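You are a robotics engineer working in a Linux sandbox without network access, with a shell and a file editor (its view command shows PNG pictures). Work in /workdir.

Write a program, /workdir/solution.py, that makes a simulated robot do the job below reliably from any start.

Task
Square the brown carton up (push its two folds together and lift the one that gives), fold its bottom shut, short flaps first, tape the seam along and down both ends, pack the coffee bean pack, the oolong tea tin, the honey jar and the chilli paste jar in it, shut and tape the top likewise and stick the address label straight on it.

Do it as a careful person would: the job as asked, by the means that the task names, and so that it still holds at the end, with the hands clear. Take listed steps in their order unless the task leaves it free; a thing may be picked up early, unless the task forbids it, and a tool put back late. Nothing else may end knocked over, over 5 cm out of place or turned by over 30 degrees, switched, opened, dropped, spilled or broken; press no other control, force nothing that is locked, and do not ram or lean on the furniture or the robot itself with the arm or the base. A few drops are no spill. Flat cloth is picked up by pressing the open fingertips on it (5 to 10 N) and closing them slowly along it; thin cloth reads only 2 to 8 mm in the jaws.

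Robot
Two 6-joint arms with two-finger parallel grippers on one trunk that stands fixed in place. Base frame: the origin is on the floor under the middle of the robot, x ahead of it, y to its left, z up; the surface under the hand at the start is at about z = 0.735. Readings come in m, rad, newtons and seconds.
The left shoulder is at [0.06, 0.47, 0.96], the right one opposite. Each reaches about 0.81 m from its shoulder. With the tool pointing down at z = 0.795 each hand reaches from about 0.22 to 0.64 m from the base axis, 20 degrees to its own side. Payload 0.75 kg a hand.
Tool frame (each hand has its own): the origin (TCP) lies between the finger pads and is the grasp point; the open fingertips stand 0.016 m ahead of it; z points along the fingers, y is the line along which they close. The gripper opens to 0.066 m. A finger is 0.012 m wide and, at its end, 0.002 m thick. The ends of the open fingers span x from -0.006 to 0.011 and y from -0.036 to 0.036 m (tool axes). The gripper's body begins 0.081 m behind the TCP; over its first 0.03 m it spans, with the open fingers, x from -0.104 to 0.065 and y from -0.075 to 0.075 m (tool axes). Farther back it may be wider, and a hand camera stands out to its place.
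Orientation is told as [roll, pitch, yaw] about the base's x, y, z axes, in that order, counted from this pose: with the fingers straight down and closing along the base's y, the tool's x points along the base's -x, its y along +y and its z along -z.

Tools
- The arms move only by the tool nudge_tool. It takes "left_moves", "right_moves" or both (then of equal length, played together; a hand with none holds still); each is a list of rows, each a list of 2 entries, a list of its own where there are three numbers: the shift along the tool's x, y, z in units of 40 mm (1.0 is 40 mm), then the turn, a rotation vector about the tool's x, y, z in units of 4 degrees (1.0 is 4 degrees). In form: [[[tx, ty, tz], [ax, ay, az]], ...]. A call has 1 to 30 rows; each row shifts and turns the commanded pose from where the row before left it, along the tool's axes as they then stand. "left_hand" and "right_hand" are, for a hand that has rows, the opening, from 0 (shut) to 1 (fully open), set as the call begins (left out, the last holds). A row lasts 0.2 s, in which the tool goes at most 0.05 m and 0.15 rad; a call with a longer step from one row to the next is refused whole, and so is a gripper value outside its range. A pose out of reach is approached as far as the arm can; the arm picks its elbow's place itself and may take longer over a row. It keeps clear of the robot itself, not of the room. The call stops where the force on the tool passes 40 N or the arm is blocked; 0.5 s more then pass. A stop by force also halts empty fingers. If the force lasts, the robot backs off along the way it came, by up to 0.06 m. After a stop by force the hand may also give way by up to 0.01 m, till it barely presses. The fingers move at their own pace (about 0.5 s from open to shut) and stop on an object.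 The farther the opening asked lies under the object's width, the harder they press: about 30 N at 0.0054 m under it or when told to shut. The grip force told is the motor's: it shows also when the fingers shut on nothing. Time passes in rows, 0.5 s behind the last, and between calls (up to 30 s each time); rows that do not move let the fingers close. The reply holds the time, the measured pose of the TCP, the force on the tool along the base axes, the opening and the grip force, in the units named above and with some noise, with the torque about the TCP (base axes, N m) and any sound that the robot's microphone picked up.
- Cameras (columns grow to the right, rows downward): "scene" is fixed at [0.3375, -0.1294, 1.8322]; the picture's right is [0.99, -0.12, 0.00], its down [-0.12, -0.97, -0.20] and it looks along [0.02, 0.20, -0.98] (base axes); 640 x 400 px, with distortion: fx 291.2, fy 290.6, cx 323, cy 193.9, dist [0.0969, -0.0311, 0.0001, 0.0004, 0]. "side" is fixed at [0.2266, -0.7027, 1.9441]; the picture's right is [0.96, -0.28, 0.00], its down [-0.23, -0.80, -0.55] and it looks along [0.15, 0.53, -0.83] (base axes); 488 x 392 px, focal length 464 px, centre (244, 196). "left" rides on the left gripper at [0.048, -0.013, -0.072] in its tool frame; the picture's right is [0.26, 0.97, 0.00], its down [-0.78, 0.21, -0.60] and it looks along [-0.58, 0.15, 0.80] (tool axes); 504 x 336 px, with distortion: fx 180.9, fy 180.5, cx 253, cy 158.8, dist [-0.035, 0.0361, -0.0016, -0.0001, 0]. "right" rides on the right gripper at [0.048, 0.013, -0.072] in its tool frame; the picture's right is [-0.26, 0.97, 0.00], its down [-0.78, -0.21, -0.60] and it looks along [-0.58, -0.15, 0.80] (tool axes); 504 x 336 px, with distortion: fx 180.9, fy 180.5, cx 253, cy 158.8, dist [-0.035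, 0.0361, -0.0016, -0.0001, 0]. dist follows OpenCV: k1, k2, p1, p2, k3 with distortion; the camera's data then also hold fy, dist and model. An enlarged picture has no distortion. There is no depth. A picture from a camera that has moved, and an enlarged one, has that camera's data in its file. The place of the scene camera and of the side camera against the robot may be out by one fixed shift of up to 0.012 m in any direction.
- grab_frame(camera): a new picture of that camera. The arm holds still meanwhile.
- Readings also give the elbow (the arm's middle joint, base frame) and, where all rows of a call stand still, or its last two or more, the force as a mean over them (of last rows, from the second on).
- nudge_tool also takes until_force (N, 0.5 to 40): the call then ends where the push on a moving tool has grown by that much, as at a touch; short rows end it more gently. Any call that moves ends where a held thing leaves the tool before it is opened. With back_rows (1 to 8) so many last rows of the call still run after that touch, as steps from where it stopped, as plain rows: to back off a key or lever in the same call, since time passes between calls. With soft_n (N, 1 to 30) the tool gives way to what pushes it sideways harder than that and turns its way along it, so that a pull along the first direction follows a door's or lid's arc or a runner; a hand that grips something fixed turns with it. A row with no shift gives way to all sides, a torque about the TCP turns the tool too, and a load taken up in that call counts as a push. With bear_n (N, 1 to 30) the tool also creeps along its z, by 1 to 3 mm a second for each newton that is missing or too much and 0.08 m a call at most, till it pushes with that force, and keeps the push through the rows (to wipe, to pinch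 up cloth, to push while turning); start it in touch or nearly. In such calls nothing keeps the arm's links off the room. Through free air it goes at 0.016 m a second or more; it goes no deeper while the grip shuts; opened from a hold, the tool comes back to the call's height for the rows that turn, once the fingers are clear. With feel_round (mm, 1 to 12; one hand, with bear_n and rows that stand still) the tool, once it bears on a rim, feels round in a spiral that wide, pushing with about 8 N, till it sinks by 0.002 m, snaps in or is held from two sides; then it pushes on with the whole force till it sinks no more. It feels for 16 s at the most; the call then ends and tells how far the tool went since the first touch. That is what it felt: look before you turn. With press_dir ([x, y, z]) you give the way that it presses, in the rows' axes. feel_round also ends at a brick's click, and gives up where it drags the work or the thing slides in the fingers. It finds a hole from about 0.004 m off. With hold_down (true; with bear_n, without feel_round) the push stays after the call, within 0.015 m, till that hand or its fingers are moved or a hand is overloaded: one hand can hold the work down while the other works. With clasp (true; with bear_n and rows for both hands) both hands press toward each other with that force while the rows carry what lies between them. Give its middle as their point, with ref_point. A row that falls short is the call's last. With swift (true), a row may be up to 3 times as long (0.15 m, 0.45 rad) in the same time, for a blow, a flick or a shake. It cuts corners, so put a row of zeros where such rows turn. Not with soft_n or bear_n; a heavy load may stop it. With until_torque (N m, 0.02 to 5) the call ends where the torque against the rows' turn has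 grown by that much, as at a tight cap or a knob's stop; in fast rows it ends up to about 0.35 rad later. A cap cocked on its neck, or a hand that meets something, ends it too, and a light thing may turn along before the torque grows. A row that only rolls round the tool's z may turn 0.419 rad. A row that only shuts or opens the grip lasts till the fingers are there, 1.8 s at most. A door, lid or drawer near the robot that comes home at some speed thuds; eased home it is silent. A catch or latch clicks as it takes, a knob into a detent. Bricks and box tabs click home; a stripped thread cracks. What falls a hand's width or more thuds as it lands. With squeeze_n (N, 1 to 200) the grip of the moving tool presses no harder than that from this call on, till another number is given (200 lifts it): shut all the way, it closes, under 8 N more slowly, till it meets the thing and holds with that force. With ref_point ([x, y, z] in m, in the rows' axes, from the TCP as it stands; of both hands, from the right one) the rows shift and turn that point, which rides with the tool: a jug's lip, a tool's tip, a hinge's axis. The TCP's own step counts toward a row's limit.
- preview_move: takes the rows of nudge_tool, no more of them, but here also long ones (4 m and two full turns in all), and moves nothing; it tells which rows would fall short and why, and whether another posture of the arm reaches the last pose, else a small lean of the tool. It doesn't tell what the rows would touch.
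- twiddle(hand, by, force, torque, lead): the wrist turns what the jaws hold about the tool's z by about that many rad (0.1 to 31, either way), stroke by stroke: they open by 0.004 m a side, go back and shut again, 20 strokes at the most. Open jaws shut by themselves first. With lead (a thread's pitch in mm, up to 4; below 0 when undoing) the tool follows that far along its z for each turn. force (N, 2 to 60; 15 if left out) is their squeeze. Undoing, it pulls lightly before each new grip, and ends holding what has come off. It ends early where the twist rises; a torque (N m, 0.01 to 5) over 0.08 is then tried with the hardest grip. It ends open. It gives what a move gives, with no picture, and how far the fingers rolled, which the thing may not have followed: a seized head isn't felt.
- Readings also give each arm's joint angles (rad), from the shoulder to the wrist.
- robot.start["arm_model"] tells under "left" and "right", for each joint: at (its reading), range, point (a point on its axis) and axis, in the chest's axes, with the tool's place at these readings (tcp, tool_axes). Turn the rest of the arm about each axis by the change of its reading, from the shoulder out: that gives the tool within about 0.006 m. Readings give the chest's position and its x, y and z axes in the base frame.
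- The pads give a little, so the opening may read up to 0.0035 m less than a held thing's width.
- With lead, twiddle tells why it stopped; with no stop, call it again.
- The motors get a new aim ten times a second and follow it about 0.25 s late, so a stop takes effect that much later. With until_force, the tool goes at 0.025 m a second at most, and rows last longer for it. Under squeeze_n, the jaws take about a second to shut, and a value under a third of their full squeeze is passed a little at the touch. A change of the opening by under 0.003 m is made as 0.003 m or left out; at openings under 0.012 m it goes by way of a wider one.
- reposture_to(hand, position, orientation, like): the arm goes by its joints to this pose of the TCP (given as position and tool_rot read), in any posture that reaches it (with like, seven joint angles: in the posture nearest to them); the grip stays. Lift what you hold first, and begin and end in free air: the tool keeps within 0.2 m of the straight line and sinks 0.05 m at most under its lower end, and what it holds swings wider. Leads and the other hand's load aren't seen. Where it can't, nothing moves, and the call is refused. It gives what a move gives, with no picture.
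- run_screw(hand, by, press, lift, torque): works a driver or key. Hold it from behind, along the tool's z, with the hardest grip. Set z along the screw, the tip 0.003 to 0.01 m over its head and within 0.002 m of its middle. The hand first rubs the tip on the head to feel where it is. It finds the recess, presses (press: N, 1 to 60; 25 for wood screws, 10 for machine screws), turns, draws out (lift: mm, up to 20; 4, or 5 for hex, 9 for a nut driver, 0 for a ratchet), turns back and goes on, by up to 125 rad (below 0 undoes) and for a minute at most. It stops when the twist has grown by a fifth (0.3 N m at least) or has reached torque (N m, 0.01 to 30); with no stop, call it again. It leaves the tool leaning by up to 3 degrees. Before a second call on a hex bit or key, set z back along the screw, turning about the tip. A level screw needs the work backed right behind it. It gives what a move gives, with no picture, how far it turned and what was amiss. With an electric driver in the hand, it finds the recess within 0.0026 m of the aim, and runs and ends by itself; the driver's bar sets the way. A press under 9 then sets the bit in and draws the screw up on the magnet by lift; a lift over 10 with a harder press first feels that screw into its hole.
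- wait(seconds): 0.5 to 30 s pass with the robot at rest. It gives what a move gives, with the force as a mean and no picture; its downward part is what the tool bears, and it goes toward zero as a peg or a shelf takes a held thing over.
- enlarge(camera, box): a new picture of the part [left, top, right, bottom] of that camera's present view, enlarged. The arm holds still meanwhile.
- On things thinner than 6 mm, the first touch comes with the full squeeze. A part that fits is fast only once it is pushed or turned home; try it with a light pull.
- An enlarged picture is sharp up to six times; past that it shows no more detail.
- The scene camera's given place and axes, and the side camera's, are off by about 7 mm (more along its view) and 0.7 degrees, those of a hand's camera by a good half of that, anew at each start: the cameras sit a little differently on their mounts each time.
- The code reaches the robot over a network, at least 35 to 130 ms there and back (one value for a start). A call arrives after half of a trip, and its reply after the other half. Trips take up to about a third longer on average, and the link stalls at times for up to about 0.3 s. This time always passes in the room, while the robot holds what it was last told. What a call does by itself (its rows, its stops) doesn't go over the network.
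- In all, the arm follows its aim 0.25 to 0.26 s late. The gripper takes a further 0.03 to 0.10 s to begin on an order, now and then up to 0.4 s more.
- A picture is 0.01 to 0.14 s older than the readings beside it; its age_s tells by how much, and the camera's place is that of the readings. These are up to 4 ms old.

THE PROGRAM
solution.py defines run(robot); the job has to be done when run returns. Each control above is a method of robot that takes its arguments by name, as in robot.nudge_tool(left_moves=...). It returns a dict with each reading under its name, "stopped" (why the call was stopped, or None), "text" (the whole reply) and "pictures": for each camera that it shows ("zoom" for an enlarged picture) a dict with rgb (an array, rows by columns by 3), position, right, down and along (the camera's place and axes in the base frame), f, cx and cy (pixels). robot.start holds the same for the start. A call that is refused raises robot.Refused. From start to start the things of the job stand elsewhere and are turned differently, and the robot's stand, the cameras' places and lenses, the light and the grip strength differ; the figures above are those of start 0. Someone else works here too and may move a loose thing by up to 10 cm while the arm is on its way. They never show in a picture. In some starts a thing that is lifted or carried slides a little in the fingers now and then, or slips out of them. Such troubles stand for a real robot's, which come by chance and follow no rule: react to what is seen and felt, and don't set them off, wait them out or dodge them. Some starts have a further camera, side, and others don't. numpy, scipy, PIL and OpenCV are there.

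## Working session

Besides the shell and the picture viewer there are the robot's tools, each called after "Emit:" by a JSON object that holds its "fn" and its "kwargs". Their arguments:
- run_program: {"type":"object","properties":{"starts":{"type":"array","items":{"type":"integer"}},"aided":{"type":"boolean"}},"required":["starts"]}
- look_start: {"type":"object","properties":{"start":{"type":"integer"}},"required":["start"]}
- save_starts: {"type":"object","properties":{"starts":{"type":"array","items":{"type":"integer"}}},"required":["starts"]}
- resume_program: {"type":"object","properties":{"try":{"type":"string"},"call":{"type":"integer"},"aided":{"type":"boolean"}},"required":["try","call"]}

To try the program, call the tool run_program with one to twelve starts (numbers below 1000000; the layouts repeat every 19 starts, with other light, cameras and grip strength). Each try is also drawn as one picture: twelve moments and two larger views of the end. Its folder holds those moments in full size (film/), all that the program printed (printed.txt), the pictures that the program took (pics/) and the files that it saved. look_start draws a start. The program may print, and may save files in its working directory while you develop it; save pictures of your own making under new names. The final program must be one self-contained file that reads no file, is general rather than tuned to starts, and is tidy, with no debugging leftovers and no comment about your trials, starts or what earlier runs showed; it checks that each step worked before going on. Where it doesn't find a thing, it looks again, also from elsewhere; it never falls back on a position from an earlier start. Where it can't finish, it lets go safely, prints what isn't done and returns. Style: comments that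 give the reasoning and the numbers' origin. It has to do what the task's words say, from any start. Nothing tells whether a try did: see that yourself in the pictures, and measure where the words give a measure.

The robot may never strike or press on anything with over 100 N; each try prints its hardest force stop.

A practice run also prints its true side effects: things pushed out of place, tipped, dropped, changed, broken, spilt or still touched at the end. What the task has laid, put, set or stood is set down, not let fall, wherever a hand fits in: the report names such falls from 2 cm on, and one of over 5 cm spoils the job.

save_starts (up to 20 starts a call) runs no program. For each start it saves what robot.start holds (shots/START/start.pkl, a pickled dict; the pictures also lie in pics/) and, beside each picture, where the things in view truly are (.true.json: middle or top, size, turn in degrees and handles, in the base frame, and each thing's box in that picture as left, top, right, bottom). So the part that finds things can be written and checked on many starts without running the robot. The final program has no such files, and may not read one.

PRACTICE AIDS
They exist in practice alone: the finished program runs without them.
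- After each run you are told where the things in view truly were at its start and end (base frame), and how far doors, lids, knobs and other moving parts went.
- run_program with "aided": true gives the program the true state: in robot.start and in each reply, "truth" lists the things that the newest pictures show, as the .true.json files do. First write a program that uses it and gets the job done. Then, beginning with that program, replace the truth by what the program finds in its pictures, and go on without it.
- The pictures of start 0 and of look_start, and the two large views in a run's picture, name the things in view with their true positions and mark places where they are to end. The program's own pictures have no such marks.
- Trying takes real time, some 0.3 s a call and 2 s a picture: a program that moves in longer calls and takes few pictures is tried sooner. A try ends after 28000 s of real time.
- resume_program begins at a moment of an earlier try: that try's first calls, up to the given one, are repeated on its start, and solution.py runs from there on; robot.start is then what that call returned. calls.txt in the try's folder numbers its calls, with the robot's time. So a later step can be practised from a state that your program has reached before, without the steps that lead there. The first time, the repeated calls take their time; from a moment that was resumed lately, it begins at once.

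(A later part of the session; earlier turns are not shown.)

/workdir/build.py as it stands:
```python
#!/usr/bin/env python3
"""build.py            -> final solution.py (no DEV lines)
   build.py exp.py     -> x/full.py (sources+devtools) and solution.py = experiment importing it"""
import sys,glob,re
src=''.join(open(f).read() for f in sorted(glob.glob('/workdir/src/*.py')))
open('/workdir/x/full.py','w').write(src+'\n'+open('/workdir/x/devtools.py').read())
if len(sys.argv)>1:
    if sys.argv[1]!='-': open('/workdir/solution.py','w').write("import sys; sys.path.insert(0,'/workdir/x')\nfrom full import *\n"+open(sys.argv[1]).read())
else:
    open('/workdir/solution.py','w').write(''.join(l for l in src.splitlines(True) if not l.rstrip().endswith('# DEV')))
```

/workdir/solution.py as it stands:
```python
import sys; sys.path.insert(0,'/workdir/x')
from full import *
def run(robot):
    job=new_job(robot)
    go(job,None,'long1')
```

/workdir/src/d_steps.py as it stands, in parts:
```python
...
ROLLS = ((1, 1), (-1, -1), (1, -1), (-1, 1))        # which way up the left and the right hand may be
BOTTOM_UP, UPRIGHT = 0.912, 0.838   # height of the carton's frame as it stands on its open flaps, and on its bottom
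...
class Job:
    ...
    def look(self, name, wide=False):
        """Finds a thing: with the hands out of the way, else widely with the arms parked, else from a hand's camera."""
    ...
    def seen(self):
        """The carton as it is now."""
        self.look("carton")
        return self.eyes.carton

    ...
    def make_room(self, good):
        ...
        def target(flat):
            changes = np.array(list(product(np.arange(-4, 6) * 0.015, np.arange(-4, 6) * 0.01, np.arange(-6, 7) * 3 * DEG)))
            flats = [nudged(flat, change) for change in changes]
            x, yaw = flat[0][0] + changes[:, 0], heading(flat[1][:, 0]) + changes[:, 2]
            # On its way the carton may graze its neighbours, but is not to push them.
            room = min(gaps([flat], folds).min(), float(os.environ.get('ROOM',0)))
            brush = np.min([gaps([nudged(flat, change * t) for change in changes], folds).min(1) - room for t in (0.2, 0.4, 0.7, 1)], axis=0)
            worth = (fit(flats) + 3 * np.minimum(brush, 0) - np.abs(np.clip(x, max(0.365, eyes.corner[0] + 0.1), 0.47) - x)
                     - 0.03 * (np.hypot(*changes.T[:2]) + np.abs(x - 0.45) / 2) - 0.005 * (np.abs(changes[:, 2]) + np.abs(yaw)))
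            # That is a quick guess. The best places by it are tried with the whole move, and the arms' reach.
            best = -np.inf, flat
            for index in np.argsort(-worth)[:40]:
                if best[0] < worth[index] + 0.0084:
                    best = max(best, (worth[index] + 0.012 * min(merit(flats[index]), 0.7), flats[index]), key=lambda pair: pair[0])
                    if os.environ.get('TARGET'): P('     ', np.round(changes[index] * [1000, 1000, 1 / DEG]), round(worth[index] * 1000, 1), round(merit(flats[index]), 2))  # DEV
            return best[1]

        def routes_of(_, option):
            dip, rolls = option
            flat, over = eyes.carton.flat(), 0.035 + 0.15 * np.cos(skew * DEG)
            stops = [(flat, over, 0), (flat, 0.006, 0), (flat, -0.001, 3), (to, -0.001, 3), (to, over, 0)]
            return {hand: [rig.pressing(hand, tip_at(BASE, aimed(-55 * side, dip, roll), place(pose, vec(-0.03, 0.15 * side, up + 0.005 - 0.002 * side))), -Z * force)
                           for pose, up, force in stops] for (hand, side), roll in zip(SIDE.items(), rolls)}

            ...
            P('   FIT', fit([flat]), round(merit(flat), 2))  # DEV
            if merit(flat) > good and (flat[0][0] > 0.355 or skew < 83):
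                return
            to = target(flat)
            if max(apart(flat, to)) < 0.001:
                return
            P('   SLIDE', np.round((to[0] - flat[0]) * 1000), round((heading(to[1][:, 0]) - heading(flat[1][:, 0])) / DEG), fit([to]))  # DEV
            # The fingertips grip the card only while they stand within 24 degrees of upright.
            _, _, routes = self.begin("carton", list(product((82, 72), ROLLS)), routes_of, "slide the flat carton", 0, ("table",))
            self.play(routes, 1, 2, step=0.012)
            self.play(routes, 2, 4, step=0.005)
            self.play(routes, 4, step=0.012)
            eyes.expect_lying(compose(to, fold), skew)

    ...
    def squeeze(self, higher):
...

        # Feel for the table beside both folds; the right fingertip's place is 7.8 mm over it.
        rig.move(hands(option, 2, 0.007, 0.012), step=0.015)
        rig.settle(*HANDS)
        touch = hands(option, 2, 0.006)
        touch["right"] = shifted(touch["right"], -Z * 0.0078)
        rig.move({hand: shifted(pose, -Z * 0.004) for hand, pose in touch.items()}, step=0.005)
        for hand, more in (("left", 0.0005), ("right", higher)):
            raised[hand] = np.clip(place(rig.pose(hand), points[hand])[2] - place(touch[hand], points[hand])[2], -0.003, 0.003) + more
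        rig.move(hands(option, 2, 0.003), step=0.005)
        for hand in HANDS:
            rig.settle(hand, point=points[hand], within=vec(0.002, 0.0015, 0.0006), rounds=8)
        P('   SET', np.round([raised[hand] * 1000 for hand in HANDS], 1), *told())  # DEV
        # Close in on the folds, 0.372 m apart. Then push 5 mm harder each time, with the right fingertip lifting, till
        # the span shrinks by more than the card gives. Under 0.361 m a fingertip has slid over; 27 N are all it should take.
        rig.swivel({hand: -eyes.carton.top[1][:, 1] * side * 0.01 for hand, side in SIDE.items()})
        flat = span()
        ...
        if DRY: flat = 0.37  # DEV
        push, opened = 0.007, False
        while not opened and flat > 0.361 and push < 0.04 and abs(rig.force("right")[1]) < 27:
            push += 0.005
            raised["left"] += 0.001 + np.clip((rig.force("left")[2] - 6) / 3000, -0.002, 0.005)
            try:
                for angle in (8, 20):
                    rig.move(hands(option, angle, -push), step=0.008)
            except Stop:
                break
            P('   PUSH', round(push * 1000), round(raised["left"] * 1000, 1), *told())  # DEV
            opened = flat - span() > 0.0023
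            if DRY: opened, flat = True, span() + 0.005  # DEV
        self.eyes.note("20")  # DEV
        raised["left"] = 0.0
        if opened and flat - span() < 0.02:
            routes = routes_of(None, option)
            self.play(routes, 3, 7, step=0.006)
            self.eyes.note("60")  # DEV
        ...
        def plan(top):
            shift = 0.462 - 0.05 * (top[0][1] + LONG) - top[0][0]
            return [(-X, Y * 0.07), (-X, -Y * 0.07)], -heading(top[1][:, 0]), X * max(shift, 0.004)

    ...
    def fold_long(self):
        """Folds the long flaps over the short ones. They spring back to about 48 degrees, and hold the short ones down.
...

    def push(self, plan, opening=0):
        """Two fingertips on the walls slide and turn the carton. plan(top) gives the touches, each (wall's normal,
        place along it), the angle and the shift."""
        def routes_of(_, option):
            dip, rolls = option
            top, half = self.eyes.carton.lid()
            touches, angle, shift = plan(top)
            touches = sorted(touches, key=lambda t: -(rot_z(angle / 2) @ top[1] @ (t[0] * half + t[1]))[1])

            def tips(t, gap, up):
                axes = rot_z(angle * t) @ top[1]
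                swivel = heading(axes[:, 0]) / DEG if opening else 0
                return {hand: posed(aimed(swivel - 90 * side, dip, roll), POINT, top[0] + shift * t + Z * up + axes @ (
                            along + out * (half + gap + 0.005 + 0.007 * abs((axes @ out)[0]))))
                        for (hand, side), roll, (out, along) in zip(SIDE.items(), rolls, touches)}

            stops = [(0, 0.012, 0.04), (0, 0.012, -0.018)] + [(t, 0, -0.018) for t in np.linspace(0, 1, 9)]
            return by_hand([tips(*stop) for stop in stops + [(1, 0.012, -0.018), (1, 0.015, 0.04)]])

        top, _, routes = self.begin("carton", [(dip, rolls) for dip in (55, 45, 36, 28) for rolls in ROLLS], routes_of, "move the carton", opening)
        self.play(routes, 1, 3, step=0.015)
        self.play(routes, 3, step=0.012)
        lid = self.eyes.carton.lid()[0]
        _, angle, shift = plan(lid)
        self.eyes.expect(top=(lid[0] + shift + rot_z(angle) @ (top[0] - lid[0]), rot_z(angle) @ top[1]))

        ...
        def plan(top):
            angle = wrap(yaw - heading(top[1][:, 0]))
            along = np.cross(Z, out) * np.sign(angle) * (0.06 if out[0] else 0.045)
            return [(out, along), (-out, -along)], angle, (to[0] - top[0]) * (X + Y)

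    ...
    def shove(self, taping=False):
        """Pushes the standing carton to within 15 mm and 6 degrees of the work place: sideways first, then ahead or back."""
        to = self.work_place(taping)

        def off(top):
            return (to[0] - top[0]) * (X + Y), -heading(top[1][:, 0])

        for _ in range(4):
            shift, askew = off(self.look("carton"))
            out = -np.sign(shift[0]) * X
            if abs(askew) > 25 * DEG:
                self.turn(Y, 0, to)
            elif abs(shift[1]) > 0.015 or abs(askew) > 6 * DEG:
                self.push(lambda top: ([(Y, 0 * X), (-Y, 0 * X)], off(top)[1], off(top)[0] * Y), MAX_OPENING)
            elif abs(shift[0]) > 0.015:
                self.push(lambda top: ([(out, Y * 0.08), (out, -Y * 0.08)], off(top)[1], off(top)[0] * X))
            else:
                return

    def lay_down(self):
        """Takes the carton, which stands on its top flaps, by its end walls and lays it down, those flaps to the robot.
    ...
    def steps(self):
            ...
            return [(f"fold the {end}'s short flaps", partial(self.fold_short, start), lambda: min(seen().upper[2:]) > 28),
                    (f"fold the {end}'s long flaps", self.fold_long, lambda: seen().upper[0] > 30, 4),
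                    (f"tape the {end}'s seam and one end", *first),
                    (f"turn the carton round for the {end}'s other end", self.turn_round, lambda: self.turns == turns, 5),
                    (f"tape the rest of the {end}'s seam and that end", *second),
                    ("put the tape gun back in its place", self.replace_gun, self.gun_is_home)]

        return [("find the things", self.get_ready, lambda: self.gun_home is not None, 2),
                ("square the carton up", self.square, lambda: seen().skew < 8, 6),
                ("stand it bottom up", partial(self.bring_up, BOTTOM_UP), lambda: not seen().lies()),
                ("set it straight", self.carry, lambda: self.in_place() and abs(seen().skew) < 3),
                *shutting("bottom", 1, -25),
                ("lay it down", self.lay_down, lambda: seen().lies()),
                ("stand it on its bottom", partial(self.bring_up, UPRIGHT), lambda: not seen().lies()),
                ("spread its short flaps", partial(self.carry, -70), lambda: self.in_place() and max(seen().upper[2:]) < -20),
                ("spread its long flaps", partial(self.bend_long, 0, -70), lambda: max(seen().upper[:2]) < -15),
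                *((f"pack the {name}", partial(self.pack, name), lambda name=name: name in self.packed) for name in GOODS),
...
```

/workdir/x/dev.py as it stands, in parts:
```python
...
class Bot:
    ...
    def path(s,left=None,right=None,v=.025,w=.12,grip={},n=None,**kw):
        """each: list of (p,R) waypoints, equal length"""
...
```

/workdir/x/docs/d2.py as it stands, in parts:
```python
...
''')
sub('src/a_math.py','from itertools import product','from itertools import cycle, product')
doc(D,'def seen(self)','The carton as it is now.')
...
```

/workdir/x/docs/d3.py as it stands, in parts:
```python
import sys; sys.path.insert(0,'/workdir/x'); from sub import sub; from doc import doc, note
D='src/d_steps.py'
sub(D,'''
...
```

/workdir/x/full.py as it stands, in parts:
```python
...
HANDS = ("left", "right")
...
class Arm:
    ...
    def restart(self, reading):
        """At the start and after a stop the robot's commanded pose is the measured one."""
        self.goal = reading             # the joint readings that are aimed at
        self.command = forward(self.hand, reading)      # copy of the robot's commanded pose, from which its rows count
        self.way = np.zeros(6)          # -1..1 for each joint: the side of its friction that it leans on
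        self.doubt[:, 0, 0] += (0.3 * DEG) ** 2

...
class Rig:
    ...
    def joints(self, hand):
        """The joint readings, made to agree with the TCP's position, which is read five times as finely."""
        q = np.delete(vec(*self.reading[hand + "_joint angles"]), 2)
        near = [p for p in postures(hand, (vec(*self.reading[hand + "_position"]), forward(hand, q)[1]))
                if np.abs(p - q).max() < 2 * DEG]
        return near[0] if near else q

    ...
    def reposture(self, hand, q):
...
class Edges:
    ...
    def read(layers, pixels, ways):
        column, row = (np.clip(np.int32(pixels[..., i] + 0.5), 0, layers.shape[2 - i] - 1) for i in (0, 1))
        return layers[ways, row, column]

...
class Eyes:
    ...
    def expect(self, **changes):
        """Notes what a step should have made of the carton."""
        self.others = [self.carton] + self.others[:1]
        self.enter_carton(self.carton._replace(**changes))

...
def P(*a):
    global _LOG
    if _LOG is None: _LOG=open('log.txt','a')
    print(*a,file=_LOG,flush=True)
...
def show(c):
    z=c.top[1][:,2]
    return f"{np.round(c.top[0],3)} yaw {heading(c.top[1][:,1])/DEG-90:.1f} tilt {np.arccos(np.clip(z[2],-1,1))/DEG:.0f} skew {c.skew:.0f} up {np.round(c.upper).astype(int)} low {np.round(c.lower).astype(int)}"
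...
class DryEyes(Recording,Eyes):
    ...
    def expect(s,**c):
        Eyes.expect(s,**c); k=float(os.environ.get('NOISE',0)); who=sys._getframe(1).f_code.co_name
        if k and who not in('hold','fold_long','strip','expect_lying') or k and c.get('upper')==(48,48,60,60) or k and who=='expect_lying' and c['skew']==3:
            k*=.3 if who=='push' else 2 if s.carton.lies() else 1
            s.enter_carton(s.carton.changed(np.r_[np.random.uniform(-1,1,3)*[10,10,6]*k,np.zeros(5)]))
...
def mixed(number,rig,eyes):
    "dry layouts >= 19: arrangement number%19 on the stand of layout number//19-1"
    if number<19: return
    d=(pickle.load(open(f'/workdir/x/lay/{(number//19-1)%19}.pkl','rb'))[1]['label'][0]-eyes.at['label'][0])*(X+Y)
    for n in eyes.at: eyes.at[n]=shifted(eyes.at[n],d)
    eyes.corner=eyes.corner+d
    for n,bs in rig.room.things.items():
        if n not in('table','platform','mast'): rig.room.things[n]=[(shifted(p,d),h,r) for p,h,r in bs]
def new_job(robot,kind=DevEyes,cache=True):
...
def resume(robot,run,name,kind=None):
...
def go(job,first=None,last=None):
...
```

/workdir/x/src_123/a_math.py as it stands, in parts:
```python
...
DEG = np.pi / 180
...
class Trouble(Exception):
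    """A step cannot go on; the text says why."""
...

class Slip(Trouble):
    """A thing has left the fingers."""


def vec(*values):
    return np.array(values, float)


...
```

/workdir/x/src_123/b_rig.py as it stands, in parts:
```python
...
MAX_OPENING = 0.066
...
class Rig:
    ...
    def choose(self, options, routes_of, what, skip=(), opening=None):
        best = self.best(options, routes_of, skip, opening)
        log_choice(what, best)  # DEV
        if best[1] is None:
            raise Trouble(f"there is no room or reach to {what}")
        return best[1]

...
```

```bash
cd /workdir && python3 - <<'E'
import sys; sys.path.insert(0,'/workdir/x'); from sub import sub
sub('src/a_math.py','''class Slip(Trouble):''','''class NoRoom(Trouble):
    """No way of making a move is in reach and clear of the things."""


class Slip(Trouble):''')
sub('src/b_rig.py','''raise Trouble(f"there is no room or reach to {what}")''','''raise NoRoom(f"there is no room or reach to {what}")''')
sub('src/d_steps.py',"float(os.environ.get('ROOM',0)))","0)",
'''- 0.005 * (np.abs(changes[:, 2]) + np.abs(yaw)))''','''- 0.005 * (np.abs(changes[:, 2]) + np.abs(yaw))
                     - 0.1 * np.maximum(np.abs(yaw) - 17 * DEG, 0))''',
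'''            dip, rolls = option
            flat, over = eyes''','''            out, dip, rolls = option
            flat, over = eyes''',
'vec(-0.03, 0.15 * side, up + 0.005','vec(-0.03, out * side, up + 0.005',
'list(product((82, 72), ROLLS)), routes_of, "slide the flat carton"','list(product((0.15, 0.12), (82, 72), ROLLS)), routes_of, "slide the flat carton"',
'''            except Stop:
                break
            P('   PUSH',''','''            except Trouble:     # a stop, or the end of the arm's reach
                break
            P('   PUSH',''',
'''    def push(self, plan, opening=0):
        """Two fingertips on the walls slide and turn the carton. plan(top) gives the touches, each (wall's normal,
        place along it), the angle and the shift."""''','''    def push(self, plan, opening=0, deep=0.0):
        """Two fingertips on the walls slide and turn the carton. plan(top) gives the touches, each (wall's normal,
        place along it), the angle and the shift. Going `deep` into opposite walls, they clasp it."""''',
'[(t, 0, -0.018) for t in np.linspace(0, 1, 9)]','[(t, -deep, -0.018) for t in np.linspace(0, 1, 9)]',
'''                self.push(lambda top: ([(out, Y * 0.08), (out, -Y * 0.08)], off(top)[1], off(top)[0] * X))
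''','''                try:
                    self.push(lambda top: ([(out, Y * 0.08), (out, -Y * 0.08)], off(top)[1], off(top)[0] * X))
                except NoRoom:      # the far wall can be out of reach; 5 mm into the end walls make a clasp of about 5 N
                    self.push(lambda top: ([(Y, 0 * X), (-Y, 0 * X)], off(top)[1], off(top)[0]), MAX_OPENING, 0.005)
''',
'lambda: seen().skew < 8, 6)','lambda: seen().skew < 8, 9)')
E
sed -n 215,236p runs/123_start145/calls.txt | tr '\n' ';'; tail -2 runs/123_start145/calls.txt; cat e2.py e3.py; (time ./dry 2 3 6 8 15 16) 2>&1 | tail -12
```

```text
215 416.4 s nudge_tool;216 417.6 s nudge_tool;217 418.6 s nudge_tool;218 418.7 s enlarge;219 420.3 s nudge_tool;220 421.7 s nudge_tool;221 422.7 s nudge_tool;222 422.8 s enlarge;223 424.1 s nudge_tool;224 427.7 s nudge_tool;225 429.1 s nudge_tool;226 432.3 s nudge_tool;227 434.3 s nudge_tool;228 440.5 s nudge_tool;229 443.1 s nudge_tool;230 447.3 s nudge_tool;231 448.5 s nudge_tool;232 450.2 s nudge_tool;233 451.6 s nudge_tool;234 453.8 s nudge_tool;235 455.4 s wait;236 460.0 s nudge_tool;281 561.4 s enlarge
282 564.1 s wait
def run(robot):
    job=resume(robot,'107_start89','label'); rig=job.rig; eyes=job.eyes; rig.reading=robot.start
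    eyes.stage=lambda name:None
    go(job,'smooth','smooth')
def run(robot):
    job=new_job(robot)
    go(job,None,'long1')
layout 3 sim 1089 s cpu 22 s 
layout 2 sim 1091 s cpu 25 s open the carton out 0.44
layout 8 sim 1019 s cpu 15 s 
layout 6 sim 1062 s cpu 34 s carry the carton 0.49
layout 15 sim 1016 s cpu 16 s 
layout 16 sim 1014 s cpu 26 s 

real	1m24.373s
user	2m19.808s
sys	0m0.706s
```

```bash
cd /workdir && cat > e3.py <<'E'
def run(robot):
    job=new_job(robot)
    go(job,None,'up1')
E
./build.py e3.py && python3 -c "import ast;ast.parse(open('solution.py').read())"
```

```text
(no output)
```

Emit:
{"fn": "run_program", "kwargs": {"starts": [141,82,78,41,91,92], "aided": true}}

```text
start 141: the program ran to its end; ended at 235 s after 126 calls; force stops 0; side effects: none; picture: runs/125_start141/film.png
truly, at the start (base frame, m): brown carton middle [0.372, 0.176, 0.737], turned -92.0 degrees; coffee bean pack middle [0.43, 0.433, 0.779], turned -127.0 degrees; brown carton inside top [0.328, 0.178, 0.813], turned -92.0 degrees; oolong tea tin middle [0.375, 0.362, 0.776], turned -127.0 degrees; honey jar middle [0.359, 0.488, 0.771], turned -127.0 degrees; chilli paste jar middle [0.304, 0.417, 0.765], turned -127.0 degrees; address label middle [0.394, -0.306, 0.81], turned -90.0 degrees; brown carton back bottom flap middle [0.277, 0.03, 0.746], turned to 0.0 degrees (shut 90.0, open 0.0); brown carton back wall middle [0.366, 0.027, 0.746], turned to 178.0 degrees (shut 90.0, open 0.0); brown carton back top flap middle [0.454, 0.023, 0.746], turned to 0.0 degrees (shut 90.0, open 0.0); brown carton front bottom flap middle [0.283, 0.18, 0.737], turned to 0.0 degrees (shut 90.0, open 0.0); red tape gun middle [0.409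, -0.165, 0.764], turned 0.0 degrees; flat produce tray middle [0.367, 0.425, 0.742], turned -127.0 degrees; brown carton left bottom flap middle [0.289, 0.215, 0.743], turned to 0.0 degrees (shut 90.0, open 0.0); brown carton left wall middle [0.374, 0.211, 0.743], turned to 2.0 degrees (shut 90.0, open 0.0); brown carton front top flap middle [0.461, 0.172, 0.737], turned to 0.0 degrees (shut 90.0, open 0.0)
truly, at the end (base frame, m): brown carton middle [0.222, 0.051, 0.861], turned -90.0 degrees; coffee bean pack middle [0.43, 0.446, 0.779], turned -125.0 degrees; brown carton inside top [0.298, 0.051, 0.906], turned -90.0 degrees; oolong tea tin middle [0.379, 0.372, 0.776], turned -125.0 degrees; honey jar middle [0.356, 0.497, 0.771], turned -125.0 degrees; chilli paste jar middle [0.305, 0.423, 0.765], turned -125.0 degrees; address label middle [0.394, -0.306, 0.81], turned -90.0 degrees
truly, parts that move: brown carton back bottom flap turns from 90 (shut) to 0 (open) degrees: 0 at the start, -0.8 to 1.6 on the way, -0.8 at the end; brown carton back wall turns from 90 (shut) to 0 (open) degrees: 178 at the start, 45 to 178 on the way, 91.9 at the end; brown carton back top flap turns from 90 (shut) to 0 (open) degrees: 0 at the start, -0.3 to 0 on the way, -0.3 at the end; brown carton front bottom flap turns from 90 (shut) to 0 (open) degrees: 0 at the start, 0 to 0.2 on the way, 0.2 at the end; brown carton left bottom flap turns from 90 (shut) to 0 (open) degrees: 0 at the start, 0 to 1.4 on the way, 1.4 at the end; brown carton left wall turns from 90 (shut) to 0 (open) degrees: 2 at the start, 2 to 135 on the way, 88.1 at the end; brown carton front top flap turns from 90 (shut) to 0 (open) degrees: 0 at the start, 0 to 0 on the way, 0 at the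 end; brown carton left top flap turns from 90 (shut) to 0 (open) degrees: 0 at the start, 0 to 0 on the way, 0 at the end

start 82: the program ran to its end; ended at 364 s after 195 calls; force stops 0; side effects: none; picture: runs/125_start82/film.png
truly, at the start (base frame, m): coffee bean pack middle [0.482, 0.45, 0.779], turned -158.0 degrees; brown carton inside top [0.4, 0.229, 0.813], turned -90.0 degrees; oolong tea tin middle [0.399, 0.417, 0.776], turned -158.0 degrees; honey jar middle [0.449, 0.533, 0.771], turned -158.0 degrees; chilli paste jar middle [0.366, 0.5, 0.765], turned -158.0 degrees; address label middle [0.444, -0.256, 0.81], turned -90.0 degrees; brown carton back bottom flap middle [0.356, 0.079, 0.746], turned to 0.0 degrees (shut 90.0, open 0.0); brown carton back wall middle [0.445, 0.079, 0.746], turned to 178.0 degrees (shut 90.0, open 0.0); red tape gun middle [0.465, -0.101, 0.764], turned 2.0 degrees; brown carton front bottom flap middle [0.356, 0.229, 0.737], turned to 0.0 degrees (shut 90.0, open 0.0); flat produce tray middle [0.424, 0.475, 0.742], turned -158.0 degrees; brown carton back top flap middle [0.534, 0.079, 0.746], turned to 0.0 degrees (shut 90.0, open 0.0); brown carton left bottom flap middle [0.36, 0.264, 0.743], turned to 0.0 degrees (shut 90.0, open 0.0); brown carton left wall middle [0.445, 0.264, 0.743], turned to 2.0 degrees (shut 90.0, open 0.0); brown carton left top flap middle [0.53, 0.264, 0.743], turned to 0.0 degrees (shut 90.0, open 0.0); label feeder middle [0.47, -0.256, 0.772], turned -90.0 degrees
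truly, at the end (base frame, m): brown carton middle [0.26, 0.109, 0.857], turned -89.0 degrees; coffee bean pack middle [0.482, 0.45, 0.779], turned -158.0 degrees; brown carton inside top [0.336, 0.11, 0.904], turned -89.0 degrees; oolong tea tin middle [0.399, 0.417, 0.776], turned -158.0 degrees; honey jar middle [0.449, 0.533, 0.771], turned -158.0 degrees; chilli paste jar middle [0.366, 0.5, 0.765], turned -158.0 degrees; address label middle [0.444, -0.256, 0.81], turned -90.0 degrees
truly, parts that move: brown carton back bottom flap turns from 90 (shut) to 0 (open) degrees: 0 at the start, 0 to 1.8 on the way, 0.7 at the end; brown carton back wall turns from 90 (shut) to 0 (open) degrees: 178 at the start, 45 to 178 on the way, 91.1 at the end; brown carton front bottom flap turns from 90 (shut) to 0 (open) degrees: 0 at the start, 0 to 0.3 on the way, 0.3 at the end; brown carton back top flap turns from 90 (shut) to 0 (open) degrees: 0 at the start, 0 to 1.3 on the way, 1.3 at the end; brown carton left bottom flap turns from 90 (shut) to 0 (open) degrees: 0 at the start, -20.4 to 3.7 on the way, -7.3 at the end; brown carton left wall turns from 90 (shut) to 0 (open) degrees: 2 at the start, 2 to 135 on the way, 88.9 at the end; brown carton left top flap turns from 90 (shut) to 0 (open) degrees: 0 at the start, 0 to 0 on the way, -0 at the end; brown carton front top flap turns from 90 (shut) to 0 (open) degrees: 0 at the start, 0 to 0 on the way, 0 at the end

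start 78: the program ran to its end; ended at 274 s after 137 calls; force stops 0; side effects: none; picture: runs/125_start78/film.png
truly, at the start (base frame, m): brown carton middle [0.421, 0.072, 0.737], turned -95.0 degrees; coffee bean pack middle [0.436, 0.263, 0.779], turned 171.0 degrees; brown carton inside top [0.377, 0.076, 0.813], turned -95.0 degrees; oolong tea tin middle [0.347, 0.278, 0.776], turned 171.0 degrees; honey jar middle [0.451, 0.352, 0.771], turned 171.0 degrees; chilli paste jar middle [0.362, 0.367, 0.765], turned 171.0 degrees; address label middle [0.444, -0.406, 0.81], turned -90.0 degrees; brown carton back bottom flap middle [0.319, -0.069, 0.746], turned to 0.0 degrees (shut 90.0, open 0.0); brown carton back wall middle [0.408, -0.077, 0.746], turned to 178.0 degrees (shut 90.0, open 0.0); brown carton front bottom flap middle [0.333, 0.08, 0.737], turned to 0.0 degrees (shut 90.0, open 0.0); brown carton left bottom flap middle [0.34, 0.115, 0.743], turned to 0.0 degrees (shut 90.0, open 0.0); brown carton left wall middle [0.425, 0.107, 0.743], turned to 2.0 degrees (shut 90.0, open 0.0); brown carton back top flap middle [0.496, -0.086, 0.746], turned to 0.0 degrees (shut 90.0, open 0.0); brown carton front top flap middle [0.51, 0.064, 0.737], turned to 0.0 degrees (shut 90.0, open 0.0); brown carton left top flap middle [0.509, 0.099, 0.743], turned to 0.0 degrees (shut 90.0, open 0.0); red tape gun middle [0.455, -0.261, 0.764], turned 1.0 degrees
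truly, at the end (base frame, m): brown carton middle [0.252, -0.014, 0.857], turned -90.0 degrees; coffee bean pack middle [0.435, 0.268, 0.779], turned 170.0 degrees; brown carton inside top [0.327, -0.014, 0.904], turned -90.0 degrees; oolong tea tin middle [0.346, 0.283, 0.776], turned 170.0 degrees; honey jar middle [0.451, 0.357, 0.771], turned 170.0 degrees; chilli paste jar middle [0.362, 0.372, 0.765], turned 170.0 degrees; address label middle [0.444, -0.406, 0.81], turned -90.0 degrees
truly, parts that move: brown carton back bottom flap turns from 90 (shut) to 0 (open) degrees: 0 at the start, -0.6 to 1.6 on the way, -0.6 at the end; brown carton back wall turns from 90 (shut) to 0 (open) degrees: 178 at the start, 45 to 178 on the way, 91.8 at the end; brown carton front bottom flap turns from 90 (shut) to 0 (open) degrees: 0 at the start, 0 to 0.3 on the way, 0.3 at the end; brown carton left bottom flap turns from 90 (shut) to 0 (open) degrees: 0 at the start, -0.2 to 1.5 on the way, 0.6 at the end; brown carton left wall turns from 90 (shut) to 0 (open) degrees: 2 at the start, 2 to 135 on the way, 88.2 at the end; brown carton back top flap turns from 90 (shut) to 0 (open) degrees: 0 at the start, 0 to 1.8 on the way, 1.8 at the end; brown carton front top flap turns from 90 (shut) to 0 (open) degrees: 0 at the start, 0 to 0 on the way, 0 at the end; brown carton left top flap turns from 90 (shut) to 0 (open) degrees: 0 at the start, -0.2 to 0 on the way, -0.2 at the end

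start 41: the program ran to its end; ended at 230 s after 123 calls; force stops 0; side effects: none; picture: runs/125_start41/film.png
truly, at the start (base frame, m): brown carton middle [0.373, 0.016, 0.737], turned -91.0 degrees; coffee bean pack middle [0.516, 0.232, 0.779], turned -172.0 degrees; brown carton inside top [0.329, 0.017, 0.813], turned -91.0 degrees; oolong tea tin middle [0.427, 0.219, 0.776], turned -172.0 degrees; honey jar middle [0.503, 0.321, 0.771], turned -172.0 degrees; chilli paste jar middle [0.414, 0.308, 0.765], turned -172.0 degrees; address label middle [0.394, -0.456, 0.81], turned -90.0 degrees; brown carton back wall middle [0.37, -0.133, 0.746], turned to 178.0 degrees (shut 90.0, open 0.0); brown carton back bottom flap middle [0.282, -0.132, 0.746], turned to 0.0 degrees (shut 90.0, open 0.0); brown carton back top flap middle [0.459, -0.135, 0.746], turned to 0.0 degrees (shut 90.0, open 0.0); flat produce tray middle [0.465, 0.27, 0.742], turned -172.0 degrees; brown carton front bottom flap middle [0.285, 0.018, 0.737], turned to 0.0 degrees (shut 90.0, open 0.0); brown carton left wall middle [0.374, 0.051, 0.743], turned to 2.0 degrees (shut 90.0, open 0.0); brown carton left bottom flap middle [0.289, 0.053, 0.743], turned to 0.0 degrees (shut 90.0, open 0.0); red tape gun middle [0.416, -0.306, 0.764], turned 1.0 degrees; brown carton front top flap middle [0.462, 0.015, 0.737], turned to 0.0 degrees (shut 90.0, open 0.0)
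truly, at the end (base frame, m): brown carton middle [0.223, -0.012, 0.861], turned -90.0 degrees; coffee bean pack middle [0.516, 0.232, 0.779], turned -172.0 degrees; brown carton inside top [0.3, -0.012, 0.906], turned -90.0 degrees; oolong tea tin middle [0.427, 0.219, 0.776], turned -172.0 degrees; honey jar middle [0.503, 0.321, 0.771], turned -172.0 degrees; chilli paste jar middle [0.414, 0.308, 0.765], turned -172.0 degrees; address label middle [0.394, -0.456, 0.81], turned -90.0 degrees
truly, parts that move: brown carton back wall turns from 90 (shut) to 0 (open) degrees: 178 at the start, 45 to 178 on the way, 90.5 at the end; brown carton back bottom flap turns from 90 (shut) to 0 (open) degrees: 0 at the start, 0 to 1.6 on the way, 0.3 at the end; brown carton back top flap turns from 90 (shut) to 0 (open) degrees: 0 at the start, 0 to 0 on the way, 0 at the end; brown carton front bottom flap turns from 90 (shut) to 0 (open) degrees: 0 at the start, 0 to 0.5 on the way, 0.5 at the end; brown carton left wall turns from 90 (shut) to 0 (open) degrees: 2 at the start, 2 to 135 on the way, 89.5 at the end; brown carton left bottom flap turns from 90 (shut) to 0 (open) degrees: 0 at the start, 0 to 3.4 on the way, 0.6 at the end; brown carton front top flap turns from 90 (shut) to 0 (open) degrees: 0 at the start, 0 to 1.5 on the way, 1.5 at the end; brown carton left top flap turns from 90 (shut) to 0 (open) degrees: 0 at the start, 0 to 0 on the way, 0 at the end

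start 91: the program ran to its end; ended at 233 s after 123 calls; force stops 0; side effects: none; picture: runs/125_start91/film.png
truly, at the start (base frame, m): brown carton middle [0.43, 0.176, 0.737], turned -87.0 degrees; coffee bean pack middle [0.509, 0.482, 0.779], turned -72.0 degrees; brown carton inside top [0.385, 0.173, 0.813], turned -87.0 degrees; oolong tea tin middle [0.537, 0.397, 0.776], turned -72.0 degrees; honey jar middle [0.424, 0.454, 0.771], turned -72.0 degrees; chilli paste jar middle [0.451, 0.369, 0.765], turned -72.0 degrees; address label middle [0.444, -0.306, 0.81], turned -90.0 degrees; brown carton back bottom flap middle [0.348, 0.022, 0.746], turned to 0.0 degrees (shut 90.0, open 0.0); brown carton back wall middle [0.437, 0.026, 0.746], turned to 178.0 degrees (shut 90.0, open 0.0); brown carton front bottom flap middle [0.341, 0.171, 0.737], turned to 0.0 degrees (shut 90.0, open 0.0); brown carton left bottom flap middle [0.343, 0.207, 0.743], turned to 0.0 degrees (shut 90.0, open 0.0); brown carton back top flap middle [0.525, 0.03, 0.746], turned to 0.0 degrees (shut 90.0, open 0.0); red tape gun middle [0.453, -0.164, 0.764], turned 3.0 degrees; brown carton left wall middle [0.428, 0.211, 0.743], turned to 2.0 degrees (shut 90.0, open 0.0); brown carton front top flap middle [0.518, 0.18, 0.737], turned to 0.0 degrees (shut 90.0, open 0.0); brown carton left top flap middle [0.513, 0.215, 0.743], turned to 0.0 degrees (shut 90.0, open 0.0)
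truly, at the end (base frame, m): brown carton middle [0.27, 0.056, 0.861], turned -91.0 degrees; coffee bean pack middle [0.509, 0.482, 0.779], turned -72.0 degrees; brown carton inside top [0.347, 0.055, 0.906], turned -91.0 degrees; oolong tea tin middle [0.537, 0.397, 0.776], turned -72.0 degrees; honey jar middle [0.424, 0.454, 0.771], turned -72.0 degrees; chilli paste jar middle [0.451, 0.369, 0.765], turned -72.0 degrees; address label middle [0.444, -0.306, 0.81], turned -90.0 degrees
truly, parts that move: brown carton back bottom flap turns from 90 (shut) to 0 (open) degrees: 0 at the start, 0 to 1.6 on the way, 0.3 at the end; brown carton back wall turns from 90 (shut) to 0 (open) degrees: 178 at the start, 45 to 178 on the way, 91.2 at the end; brown carton front bottom flap turns from 90 (shut) to 0 (open) degrees: 0 at the start, 0 to 1.3 on the way, 1.2 at the end; brown carton left bottom flap turns from 90 (shut) to 0 (open) degrees: 0 at the start, -9.6 to 3.8 on the way, -1 at the end; brown carton back top flap turns from 90 (shut) to 0 (open) degrees: 0 at the start, -0.1 to 0 on the way, -0.1 at the end; brown carton left wall turns from 90 (shut) to 0 (open) degrees: 2 at the start, 2 to 135 on the way, 88.8 at the end; brown carton front top flap turns from 90 (shut) to 0 (open) degrees: 0 at the start, 0 to 0 on the way, 0 at the end; brown carton left top flap turns from 90 (shut) to 0 (open) degrees: 0 at the start, 0 to 0 on the way, 0 at the end

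start 92: the program ran to its end; ended at 241 s after 125 calls; force stops 0; side effects: none; picture: runs/125_start92/film.png
truly, at the start (base frame, m): brown carton middle [0.42, 0.117, 0.737], turned -93.0 degrees; coffee bean pack middle [0.439, 0.409, 0.779], turned 16.0 degrees; brown carton inside top [0.375, 0.12, 0.813], turned -93.0 degrees; oolong tea tin middle [0.526, 0.434, 0.776], turned 16.0 degrees; honey jar middle [0.464, 0.322, 0.771], turned 16.0 degrees; chilli paste jar middle [0.551, 0.347, 0.765], turned 16.0 degrees; address label middle [0.444, -0.356, 0.81], turned -90.0 degrees; brown carton back bottom flap middle [0.323, -0.027, 0.746], turned to 0.0 degrees (shut 90.0, open 0.0); brown carton back wall middle [0.412, -0.032, 0.746], turned to 178.0 degrees (shut 90.0, open 0.0); brown carton back top flap middle [0.5, -0.037, 0.746], turned to 0.0 degrees (shut 90.0, open 0.0); brown carton front bottom flap middle [0.331, 0.122, 0.737], turned to 0.0 degrees (shut 90.0, open 0.0); brown carton left bottom flap middle [0.337, 0.157, 0.743], turned to 0.0 degrees (shut 90.0, open 0.0); brown carton left wall middle [0.422, 0.153, 0.743], turned to 2.0 degrees (shut 90.0, open 0.0); red tape gun middle [0.446, -0.208, 0.764], turned 0.0 degrees; brown carton front top flap middle [0.508, 0.113, 0.737], turned to 0.0 degrees (shut 90.0, open 0.0); brown carton left top flap middle [0.506, 0.148, 0.743], turned to 0.0 degrees (shut 90.0, open 0.0)
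truly, at the end (base frame, m): brown carton middle [0.231, 0.017, 0.856], turned -89.0 degrees; coffee bean pack middle [0.439, 0.409, 0.779], turned 16.0 degrees; brown carton inside top [0.306, 0.018, 0.903], turned -89.0 degrees; oolong tea tin middle [0.526, 0.434, 0.776], turned 16.0 degrees; honey jar middle [0.464, 0.322, 0.771], turned 16.0 degrees; chilli paste jar middle [0.551, 0.347, 0.765], turned 16.0 degrees; address label middle [0.444, -0.356, 0.81], turned -90.0 degrees
truly, parts that move: brown carton back bottom flap turns from 90 (shut) to 0 (open) degrees: 0 at the start, -0.8 to 1.6 on the way, -0.8 at the end; brown carton back wall turns from 90 (shut) to 0 (open) degrees: 178 at the start, 45 to 178 on the way, 92.3 at the end; brown carton back top flap turns from 90 (shut) to 0 (open) degrees: 0 at the start, 0 to 1.4 on the way, 1.4 at the end; brown carton front bottom flap turns from 90 (shut) to 0 (open) degrees: 0 at the start, 0 to 0.9 on the way, 0.9 at the end; brown carton left bottom flap turns from 90 (shut) to 0 (open) degrees: 0 at the start, -0.2 to 4.2 on the way, -0.2 at the end; brown carton left wall turns from 90 (shut) to 0 (open) degrees: 2 at the start, 2 to 135 on the way, 87.7 at the end; brown carton front top flap turns from 90 (shut) to 0 (open) degrees: 0 at the start, 0 to 0 on the way, 0 at the end; brown carton left top flap turns from 90 (shut) to 0 (open) degrees: 0 at the start, 0 to 0.1 on the way, 0.1 at the end
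```

```bash
cd /workdir; for s in 141 82 78 41 91 92; do echo == $s; grep -a "SET\|FLAT\|PUSH\|SLIDE\|FIT\|MORE\|MISHAP\|CHOICE\|TROUBLE\|DONE" runs/125_start$s/log.txt | grep -v "park" | cut -c1-90 | sed 's/CHOICE//; s/  */ /g' | tr '\n' ';' | cut -c1-1500; echo; done
```

```text
== 141
 FIT [-0.0076] -0.4; SLIDE [45. 0. 0.] -12 [0.012]; slide the flat carton 1.0 (0.15, 82, (1, -1)); FIT [0.012] 1.0; squeeze the folds 1.0 (0.03, 0, 1); SET [ 0.6 -1.3] 376.9 [-1.2 0.5 0.4] [0.4 1.1 0.5] [ 0. 0. -1.] [-1. -1. -3.]; FLAT 367.7 [2.1 5.8 0.8] [ 4. -4.3 1.5] [ 4. 2. -2.] [-1. -6. -2.]; PUSH 12 -0.4 365.0 [ 4.8 10.1 1.8] [ -0. -13. -9.6] [-2. 10. 9.] [ -3. -12. -1.]; FIT [0.012] 1.0; open the carton out 1.0 ((16.338), (0.12), (42.0), (1.0), (0.0), (1.0), (20.0), ; MORE 0.0 -0.1; open the carton out 1.0 ((80.0), (0.015), (42.0), (1.0), (0.0), (1.0), (20.0), (; MORE 0.0 -0.1; move the carton 1.0 (55, (1, 1)); stand the carton up 0.78 (35, 0.3, 0);DONE;

== 82
 FIT [-0.008] -0.4; SLIDE [-60. -10. 0.] 12 [0.012]; slide the flat carton 1.0 (0.15, 82, (-1, -1)); FIT [0.0036] 0.03; SLIDE [-15. 0. 0.] 0 [0.012]; slide the flat carton 1.0 (0.15, 82, (-1, -1)); FIT [0.0085] 0.39; SLIDE [0. 0. 0.] 3 [0.012]; slide the flat carton 1.0 (0.15, 82, (-1, -1)); squeeze the folds 1.0 (0, -0.03, 1); SET [-0.1 -3. ] 379.1 [-0.9 0.1 -0.1] [-0.5 -1. -0.2] [ 2. 0. -2.] [-0. -1. -3.]; FLAT 366.0 [ 0.4 4.3 -0. ] [ 7.2 -3.1 4.2] [0. 7. 2.] [-0. -7. -1.]; PUSH 12 -0.5 345.8 [-0.4 1.3 0.3] [ 1. -1.9 -2. ] [-5. 1. 6.] [-1. -1. -4.]; FIT [0.0064] 0.53; SLIDE [ 0. 10. 0.] 0 [0.012]; slide the flat carton 1.0 (0.15, 82, (-1, -1)); FIT [0.0078] 0.33; SLIDE [-15. 0. 0.] 0 [0.012]; slide the flat carton 1.0 (0.15, 82, (-1, -1)); FIT [0.012] 0.74; squeeze the folds 1.0 (0.03, -0.03, 1); SET [-0.2 -3.8] 377.7 [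 1.6 -0.5 0.6] [ 1.2 -0.4 0.6] [-0. 0. -3.] [2. 2. 1.]; FLAT 366.1 [3.1 0.9 1.1] [ 6.2 -7.7 0.2] [ 0. 6. -2.] [ 2. -5. 1.]; PUSH 12 -1.2 362.1 [-3.1 2.2 0.8] [ 16.5 -14.1 -3.9] [-15. 14. 23.] [ 2. -11. -2; FIT [0.0097] 0.9; open the carton out 0.94 ((18.077), (0.12), (28.0), (3.5), (-0.03), (1.0), (20.0; MORE 0.042 17.8; open the carton out 1.0 ((80.0), (0.015), (42.0), (1.0), (0.0), (1.0), (20.0), (; MORE 0.0 1.1; move the carton 0.66 (55, (1, 1)); stand the carton up 0.63 (35, 0.34, -24);DONE;

== 78
 FIT [-0.0134] -0.4; SLIDE [60. 10. 0.] -9 [0.0065]; slide the flat carton 1.0 (0.12, 82, (-1, -1)); FIT [-0.0005] -0.12; SLIDE [-15. 0. 0.] -3 [0.012]; slide the flat carton 1.0 (0.15, 82, (1, -1)); FIT [0.0079] 0.52; squeeze the folds 0.52 (0.03, 0.015, 1); SET [ 1.3 -1.3] 376.9 [-0. -0.5 -0.5] [0.3 0.4 0.4] [-0. 1. 1.] [ 0. -0. -2.]; FLAT 369.2 [ 5.5 8.3 -0.8] [ 4.4 -3.1 1.9] [ 6. 4. 10.] [ 0. -3. -2.]; PUSH 12 3.5 366.0 [ 7. 11.4 -2.2] [ 3.2 -12.8 -6.2] [-3. 10. 4.] [ -3. -10. -2.]; FIT [0.0035] 0.73; open the carton out 0.73 ((15.429), (0.09), (42.0), (1.0), (0.015), (1.0), (20.0; MORE 0.0 -0.6; open the carton out 1.0 ((80.0), (0.015), (42.0), (1.0), (0.0), (1.0), (20.0), (; MORE 0.0 -0.5; move the carton 1.0 (55, (1, 1)); stand the carton up 1.0 (35, 0.32, 0);DONE;

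== 41
 FIT [0.0052] -0.15; SLIDE [0. 0. 0.] 6 [0.012]; slide the flat carton 1.0 (0.15, 82, (-1, -1)); FIT [0.012] 0.72; squeeze the folds 1.0 (0, -0.03, 1); SET [ 1.6 -1.1] 376.7 [ 0.5 -1. 0.2] [ 1.3 0.3 -0.3] [ 1. -1. 2.] [-0. -1. -2.]; FLAT 366.5 [9. 6.3 0. ] [ 1.3 -3.4 -0.2] [3. 9. 9.] [ 2. -7. -2.]; PUSH 12 3.5 362.8 [-0.8 7.1 -1.8] [ 1.5 -13.9 -5.8] [-6. 16. 8.] [ 0. -11. -2.]; FIT [0.012] 0.74; open the carton out 1.0 ((18.927), (0.045), (28.0), (3.5), (-0.03), (1.0), (20.0; MORE 0.0 0.8; open the carton out 1.0 ((79.309), (0.0), (42.0), (1.0), (0.0), (1.0), (20.0), (; MORE 0.0 3.3; move the carton 1.0 (55, (1, 1)); stand the carton up 1.0 (35, 0.3, 0);DONE;

== 91
 FIT [0.0019] -0.08; SLIDE [-15. -10. 0.] 0 [0.012]; slide the flat carton 1.0 (0.15, 82, (-1, -1)); FIT [0.0103] 0.72; squeeze the folds 0.82 (0.03, -0.03, 1); SET [ 0.8 -0.8] 377.9 [ 1.5 -0.3 0.3] [ 0.6 -0.3 -0.3] [-0. 1. 2.] [-3. -3. 2.]; FLAT 367.2 [ 4.8 5.7 -0. ] [ 5.7 -4. -0.4] [ 0. 12. 12.] [-1. -8. 4.]; PUSH 12 3.6 364.5 [-0.2 7.2 -2.7] [ 9.3 -14.9 -6.6] [-5. 13. 7.] [ 0. -12. -2.]; FIT [0.0058] 0.73; open the carton out 0.92 ((16.191), (0.12), (28.0), (3.5), (-0.03), (1.0), (20.0; MORE 0.0 0.6; open the carton out 1.0 ((80.0), (0.0), (42.0), (1.0), (0.0), (1.0), (20.0), (12; MORE 0.0 0.8; move the carton 1.0 (55, (1, 1)); stand the carton up 1.0 (35, 0.34, -12);DONE;

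== 92
 FIT [-0.0029] -0.31; SLIDE [-15. 0. 0.] 3 [0.012]; slide the flat carton 1.0 (0.15, 82, (-1, -1)); FIT [0.012] 0.74; squeeze the folds 1.0 (0.03, -0.03, 1); SET [ 1.3 -1.9] 378.8 [ 0.1 0.2 -0.1] [ 0.3 -0.7 0.2] [ 2. -0. 7.] [ 1. 1. -2.]; FLAT 366.8 [ 3.7 6.1 -0. ] [ 2.9 -3.2 1.4] [1. 7. 8.] [ 2. -4. -1.]; PUSH 12 3.0 363.1 [ 1.9 7.8 -1.1] [ 4.3 -13.5 -5.1] [-5. 11. 7.] [ -1. -10. -2.]; FIT [0.0101] 0.88; open the carton out 0.89 ((16.617), (0.12), (28.0), (3.5), (-0.03), (1.0), (20.0; MORE 0.0 -0.9; open the carton out 1.0 ((80.0), (0.0), (42.0), (1.0), (0.0), (1.0), (20.0), (12; MORE 0.0 -0.8; move the carton 1.0 (55, (1, 1)); stand the carton up 0.99 (35, 0.3, 0);DONE;
```

```bash
cd /workdir && python3 - <<'E'
import sys; sys.path.insert(0,'/workdir/x'); from sub import sub
sub('src/d_steps.py','points[hand])[2], -0.003, 0.003) + more','points[hand])[2], -0.004, 0.003) + more')
E
cat > e2.py <<'E'
def run(robot):
    job=resume(robot,'124_start145','short1'); rig=job.rig; eyes=job.eyes; rig.reading=robot.start
    eyes.stage=lambda name:None
    for h in HANDS:
        rig.arms[h].restart(rig.joints(h)); rig.reposture(h,rig.joints(h))
    eyes.expect(top=(vec(.5,.02,BOTTOM_UP),np.eye(3)),upper=(15,18,60,60))
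    job.look('carton',wide=True); P(show(eyes.carton))
    job.again=True; job.fold_long(); job.seen()
    go(job,'tape1a','tape1a')
E
./build.py e2.py && python3 -c "import ast;ast.parse(open('solution.py').read())"
```

```text
(no output)
```

Emit:
{"fn": "resume_program", "kwargs": {"try": "123_start145", "call": 282, "aided": true}}

```text
start 145: the program crashed; ended at 665 s after 69 calls; force stops 0; side effects: pc carton back bottom is still touched; pc carton left bottom is still touched; picture: runs/126_start145/film.png
truly, at the start (base frame, m): brown carton middle [0.436, 0.242, 0.737], turned -95.0 degrees; coffee bean pack middle [0.496, 0.608, 0.779], turned -66.0 degrees; brown carton inside top [0.391, 0.245, 0.813], turned -95.0 degrees; oolong tea tin middle [0.534, 0.526, 0.776], turned -66.0 degrees; honey jar middle [0.414, 0.57, 0.771], turned -66.0 degrees; chilli paste jar middle [0.452, 0.488, 0.765], turned -66.0 degrees; address label middle [0.444, -0.256, 0.81], turned -90.0 degrees; brown carton back bottom flap middle [0.335, 0.1, 0.746], turned to 0.0 degrees (shut 90.0, open 0.0); brown carton back wall middle [0.423, 0.092, 0.746], turned to 178.0 degrees (shut 90.0, open 0.0); red tape gun middle [0.448, -0.112, 0.764], turned 0.0 degrees; brown carton left bottom flap middle [0.354, 0.284, 0.743], turned to 0.0 degrees (shut 90.0, open 0.0); brown carton back top flap middle [0.512, 0.085, 0.746], turned to 0.0 degrees (shut 90.0, open 0.0); brown carton front bottom flap middle [0.347, 0.249, 0.737], turned to 0.0 degrees (shut 90.0, open 0.0); flat produce tray middle [0.474, 0.548, 0.742], turned -66.0 degrees; brown carton left wall middle [0.439, 0.277, 0.743], turned to 2.0 degrees (shut 90.0, open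 0.0); brown carton left top flap middle [0.523, 0.27, 0.743], turned to 0.0 degrees (shut 90.0, open 0.0)
truly, at the end (base frame, m): brown carton middle [0.432, 0.127, 0.861], turned -103.0 degrees; coffee bean pack middle [0.496, 0.608, 0.779], turned -66.0 degrees; brown carton inside top [0.507, 0.111, 0.907], turned -103.0 degrees; oolong tea tin middle [0.534, 0.526, 0.776], turned -66.0 degrees; honey jar middle [0.414, 0.57, 0.771], turned -66.0 degrees; chilli paste jar middle [0.452, 0.488, 0.765], turned -66.0 degrees; address label middle [0.444, -0.256, 0.81], turned -90.0 degrees; brown carton left bottom flap middle [0.521, 0.181, 0.913], turned to 84.3 degrees (shut 90.0, open 0.0); brown carton back bottom flap middle [0.558, 0.094, 0.944], turned to 36.9 degrees (shut 90.0, open 0.0); brown carton left wall middle [0.531, 0.217, 0.862], turned to 88.1 degrees (shut 90.0, open 0.0); brown carton right bottom flap middle [0.491, 0.036, 0.91], turned to 87.9 degrees (shut 90.0, open 0.0); brown carton back wall middle [0.581, 0.089, 0.863], turned to 91.9 degrees (shut 90.0, open 0.0); brown carton right wall middle [0.482, -0.001, 0.862], turned to 88.1 degrees (shut 90.0, open 0.0); brown carton front bottom flap middle [0.43, 0.128, 0.95], turned to -2.6 degrees (shut 90.0, open 0.0); brown carton left top flap middle [0.532, 0.217, 0.777], turned to -0.4 degrees (shut 90.0, open 0.0); brown carton back top flap middle [0.581, 0.089, 0.774], turned to 1.1 degrees (shut 90.0, open 0.0)
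truly, parts that move: brown carton back bottom flap turns from 90 (shut) to 0 (open) degrees: 0 at the start, -7.9 to 37.1 on the way, 36.9 at the end; brown carton back wall turns from 90 (shut) to 0 (open) degrees: 178 at the start, 45 to 178 on the way, 91.9 at the end; brown carton left bottom flap turns from 90 (shut) to 0 (open) degrees: 0 at the start, -10.8 to 87 on the way, 84.3 at the end; brown carton back top flap turns from 90 (shut) to 0 (open) degrees: 0 at the start, -0.3 to 3 on the way, 1.1 at the end; brown carton front bottom flap turns from 90 (shut) to 0 (open) degrees: 0 at the start, -14.5 to 41.1 on the way, -2.6 at the end; brown carton left wall turns from 90 (shut) to 0 (open) degrees: 2 at the start, 2 to 135 on the way, 88.1 at the end; brown carton left top flap turns from 90 (shut) to 0 (open) degrees: 0 at the start, -0.4 to 0 on the way, -0.4 at the end; brown carton front top flap turns from 90 (shut) to 0 (open) degrees: 0 at the start, -7.1 to 3.5 on the way, -1.1 at the end
Traceback (most recent call last):
  File "solution.py", line 10, in run
    job.again=True; job.fold_long(); job.seen()
                    ~~~~~~~~~~~~~^^
  File "/workdir/x/full.py", line 2244, in fold_long
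    _, routes = rig.enter(list(product((50, 40), (50, 60, 40, 70), (-1, 1))), near, "fold the near flap", ("carton", "left"), 0)
                ~~~~~~~~~^^^^^^^^^^^^^^^^^^^^^^^^^^^^^^^^^^^^^^^^^^^^^^^^^^^^^^^^^^^^^^^^^^^^^^^^^^^^^^^^^^^^^^^^^^^^^^^^^^^^^^^
  File "/workdir/x/full.py", line 720, in enter
    option, routes, tracks = self.choose(options, routes_of, what, skip, opening)
                             ~~~~~~~~~~~^^^^^^^^^^^^^^^^^^^^^^^^^^^^^^^^^^^^^^^^^
  File "/workdir/x/full.py", line 3168, in _choose2
    try: out=_choose(s,options,routes_of,what,skip,opening)
             ~~~~~~~^^^^^^^^^^^^^^^^^^^^^^^^^^^^^^^^^^^^^^^
  File "/workdir/x/full.py", line 667, in choose
    raise NoRoom(f"there is no room or reach to {what}")
full.NoRoom: there is no room or reach to fold the near flap
```

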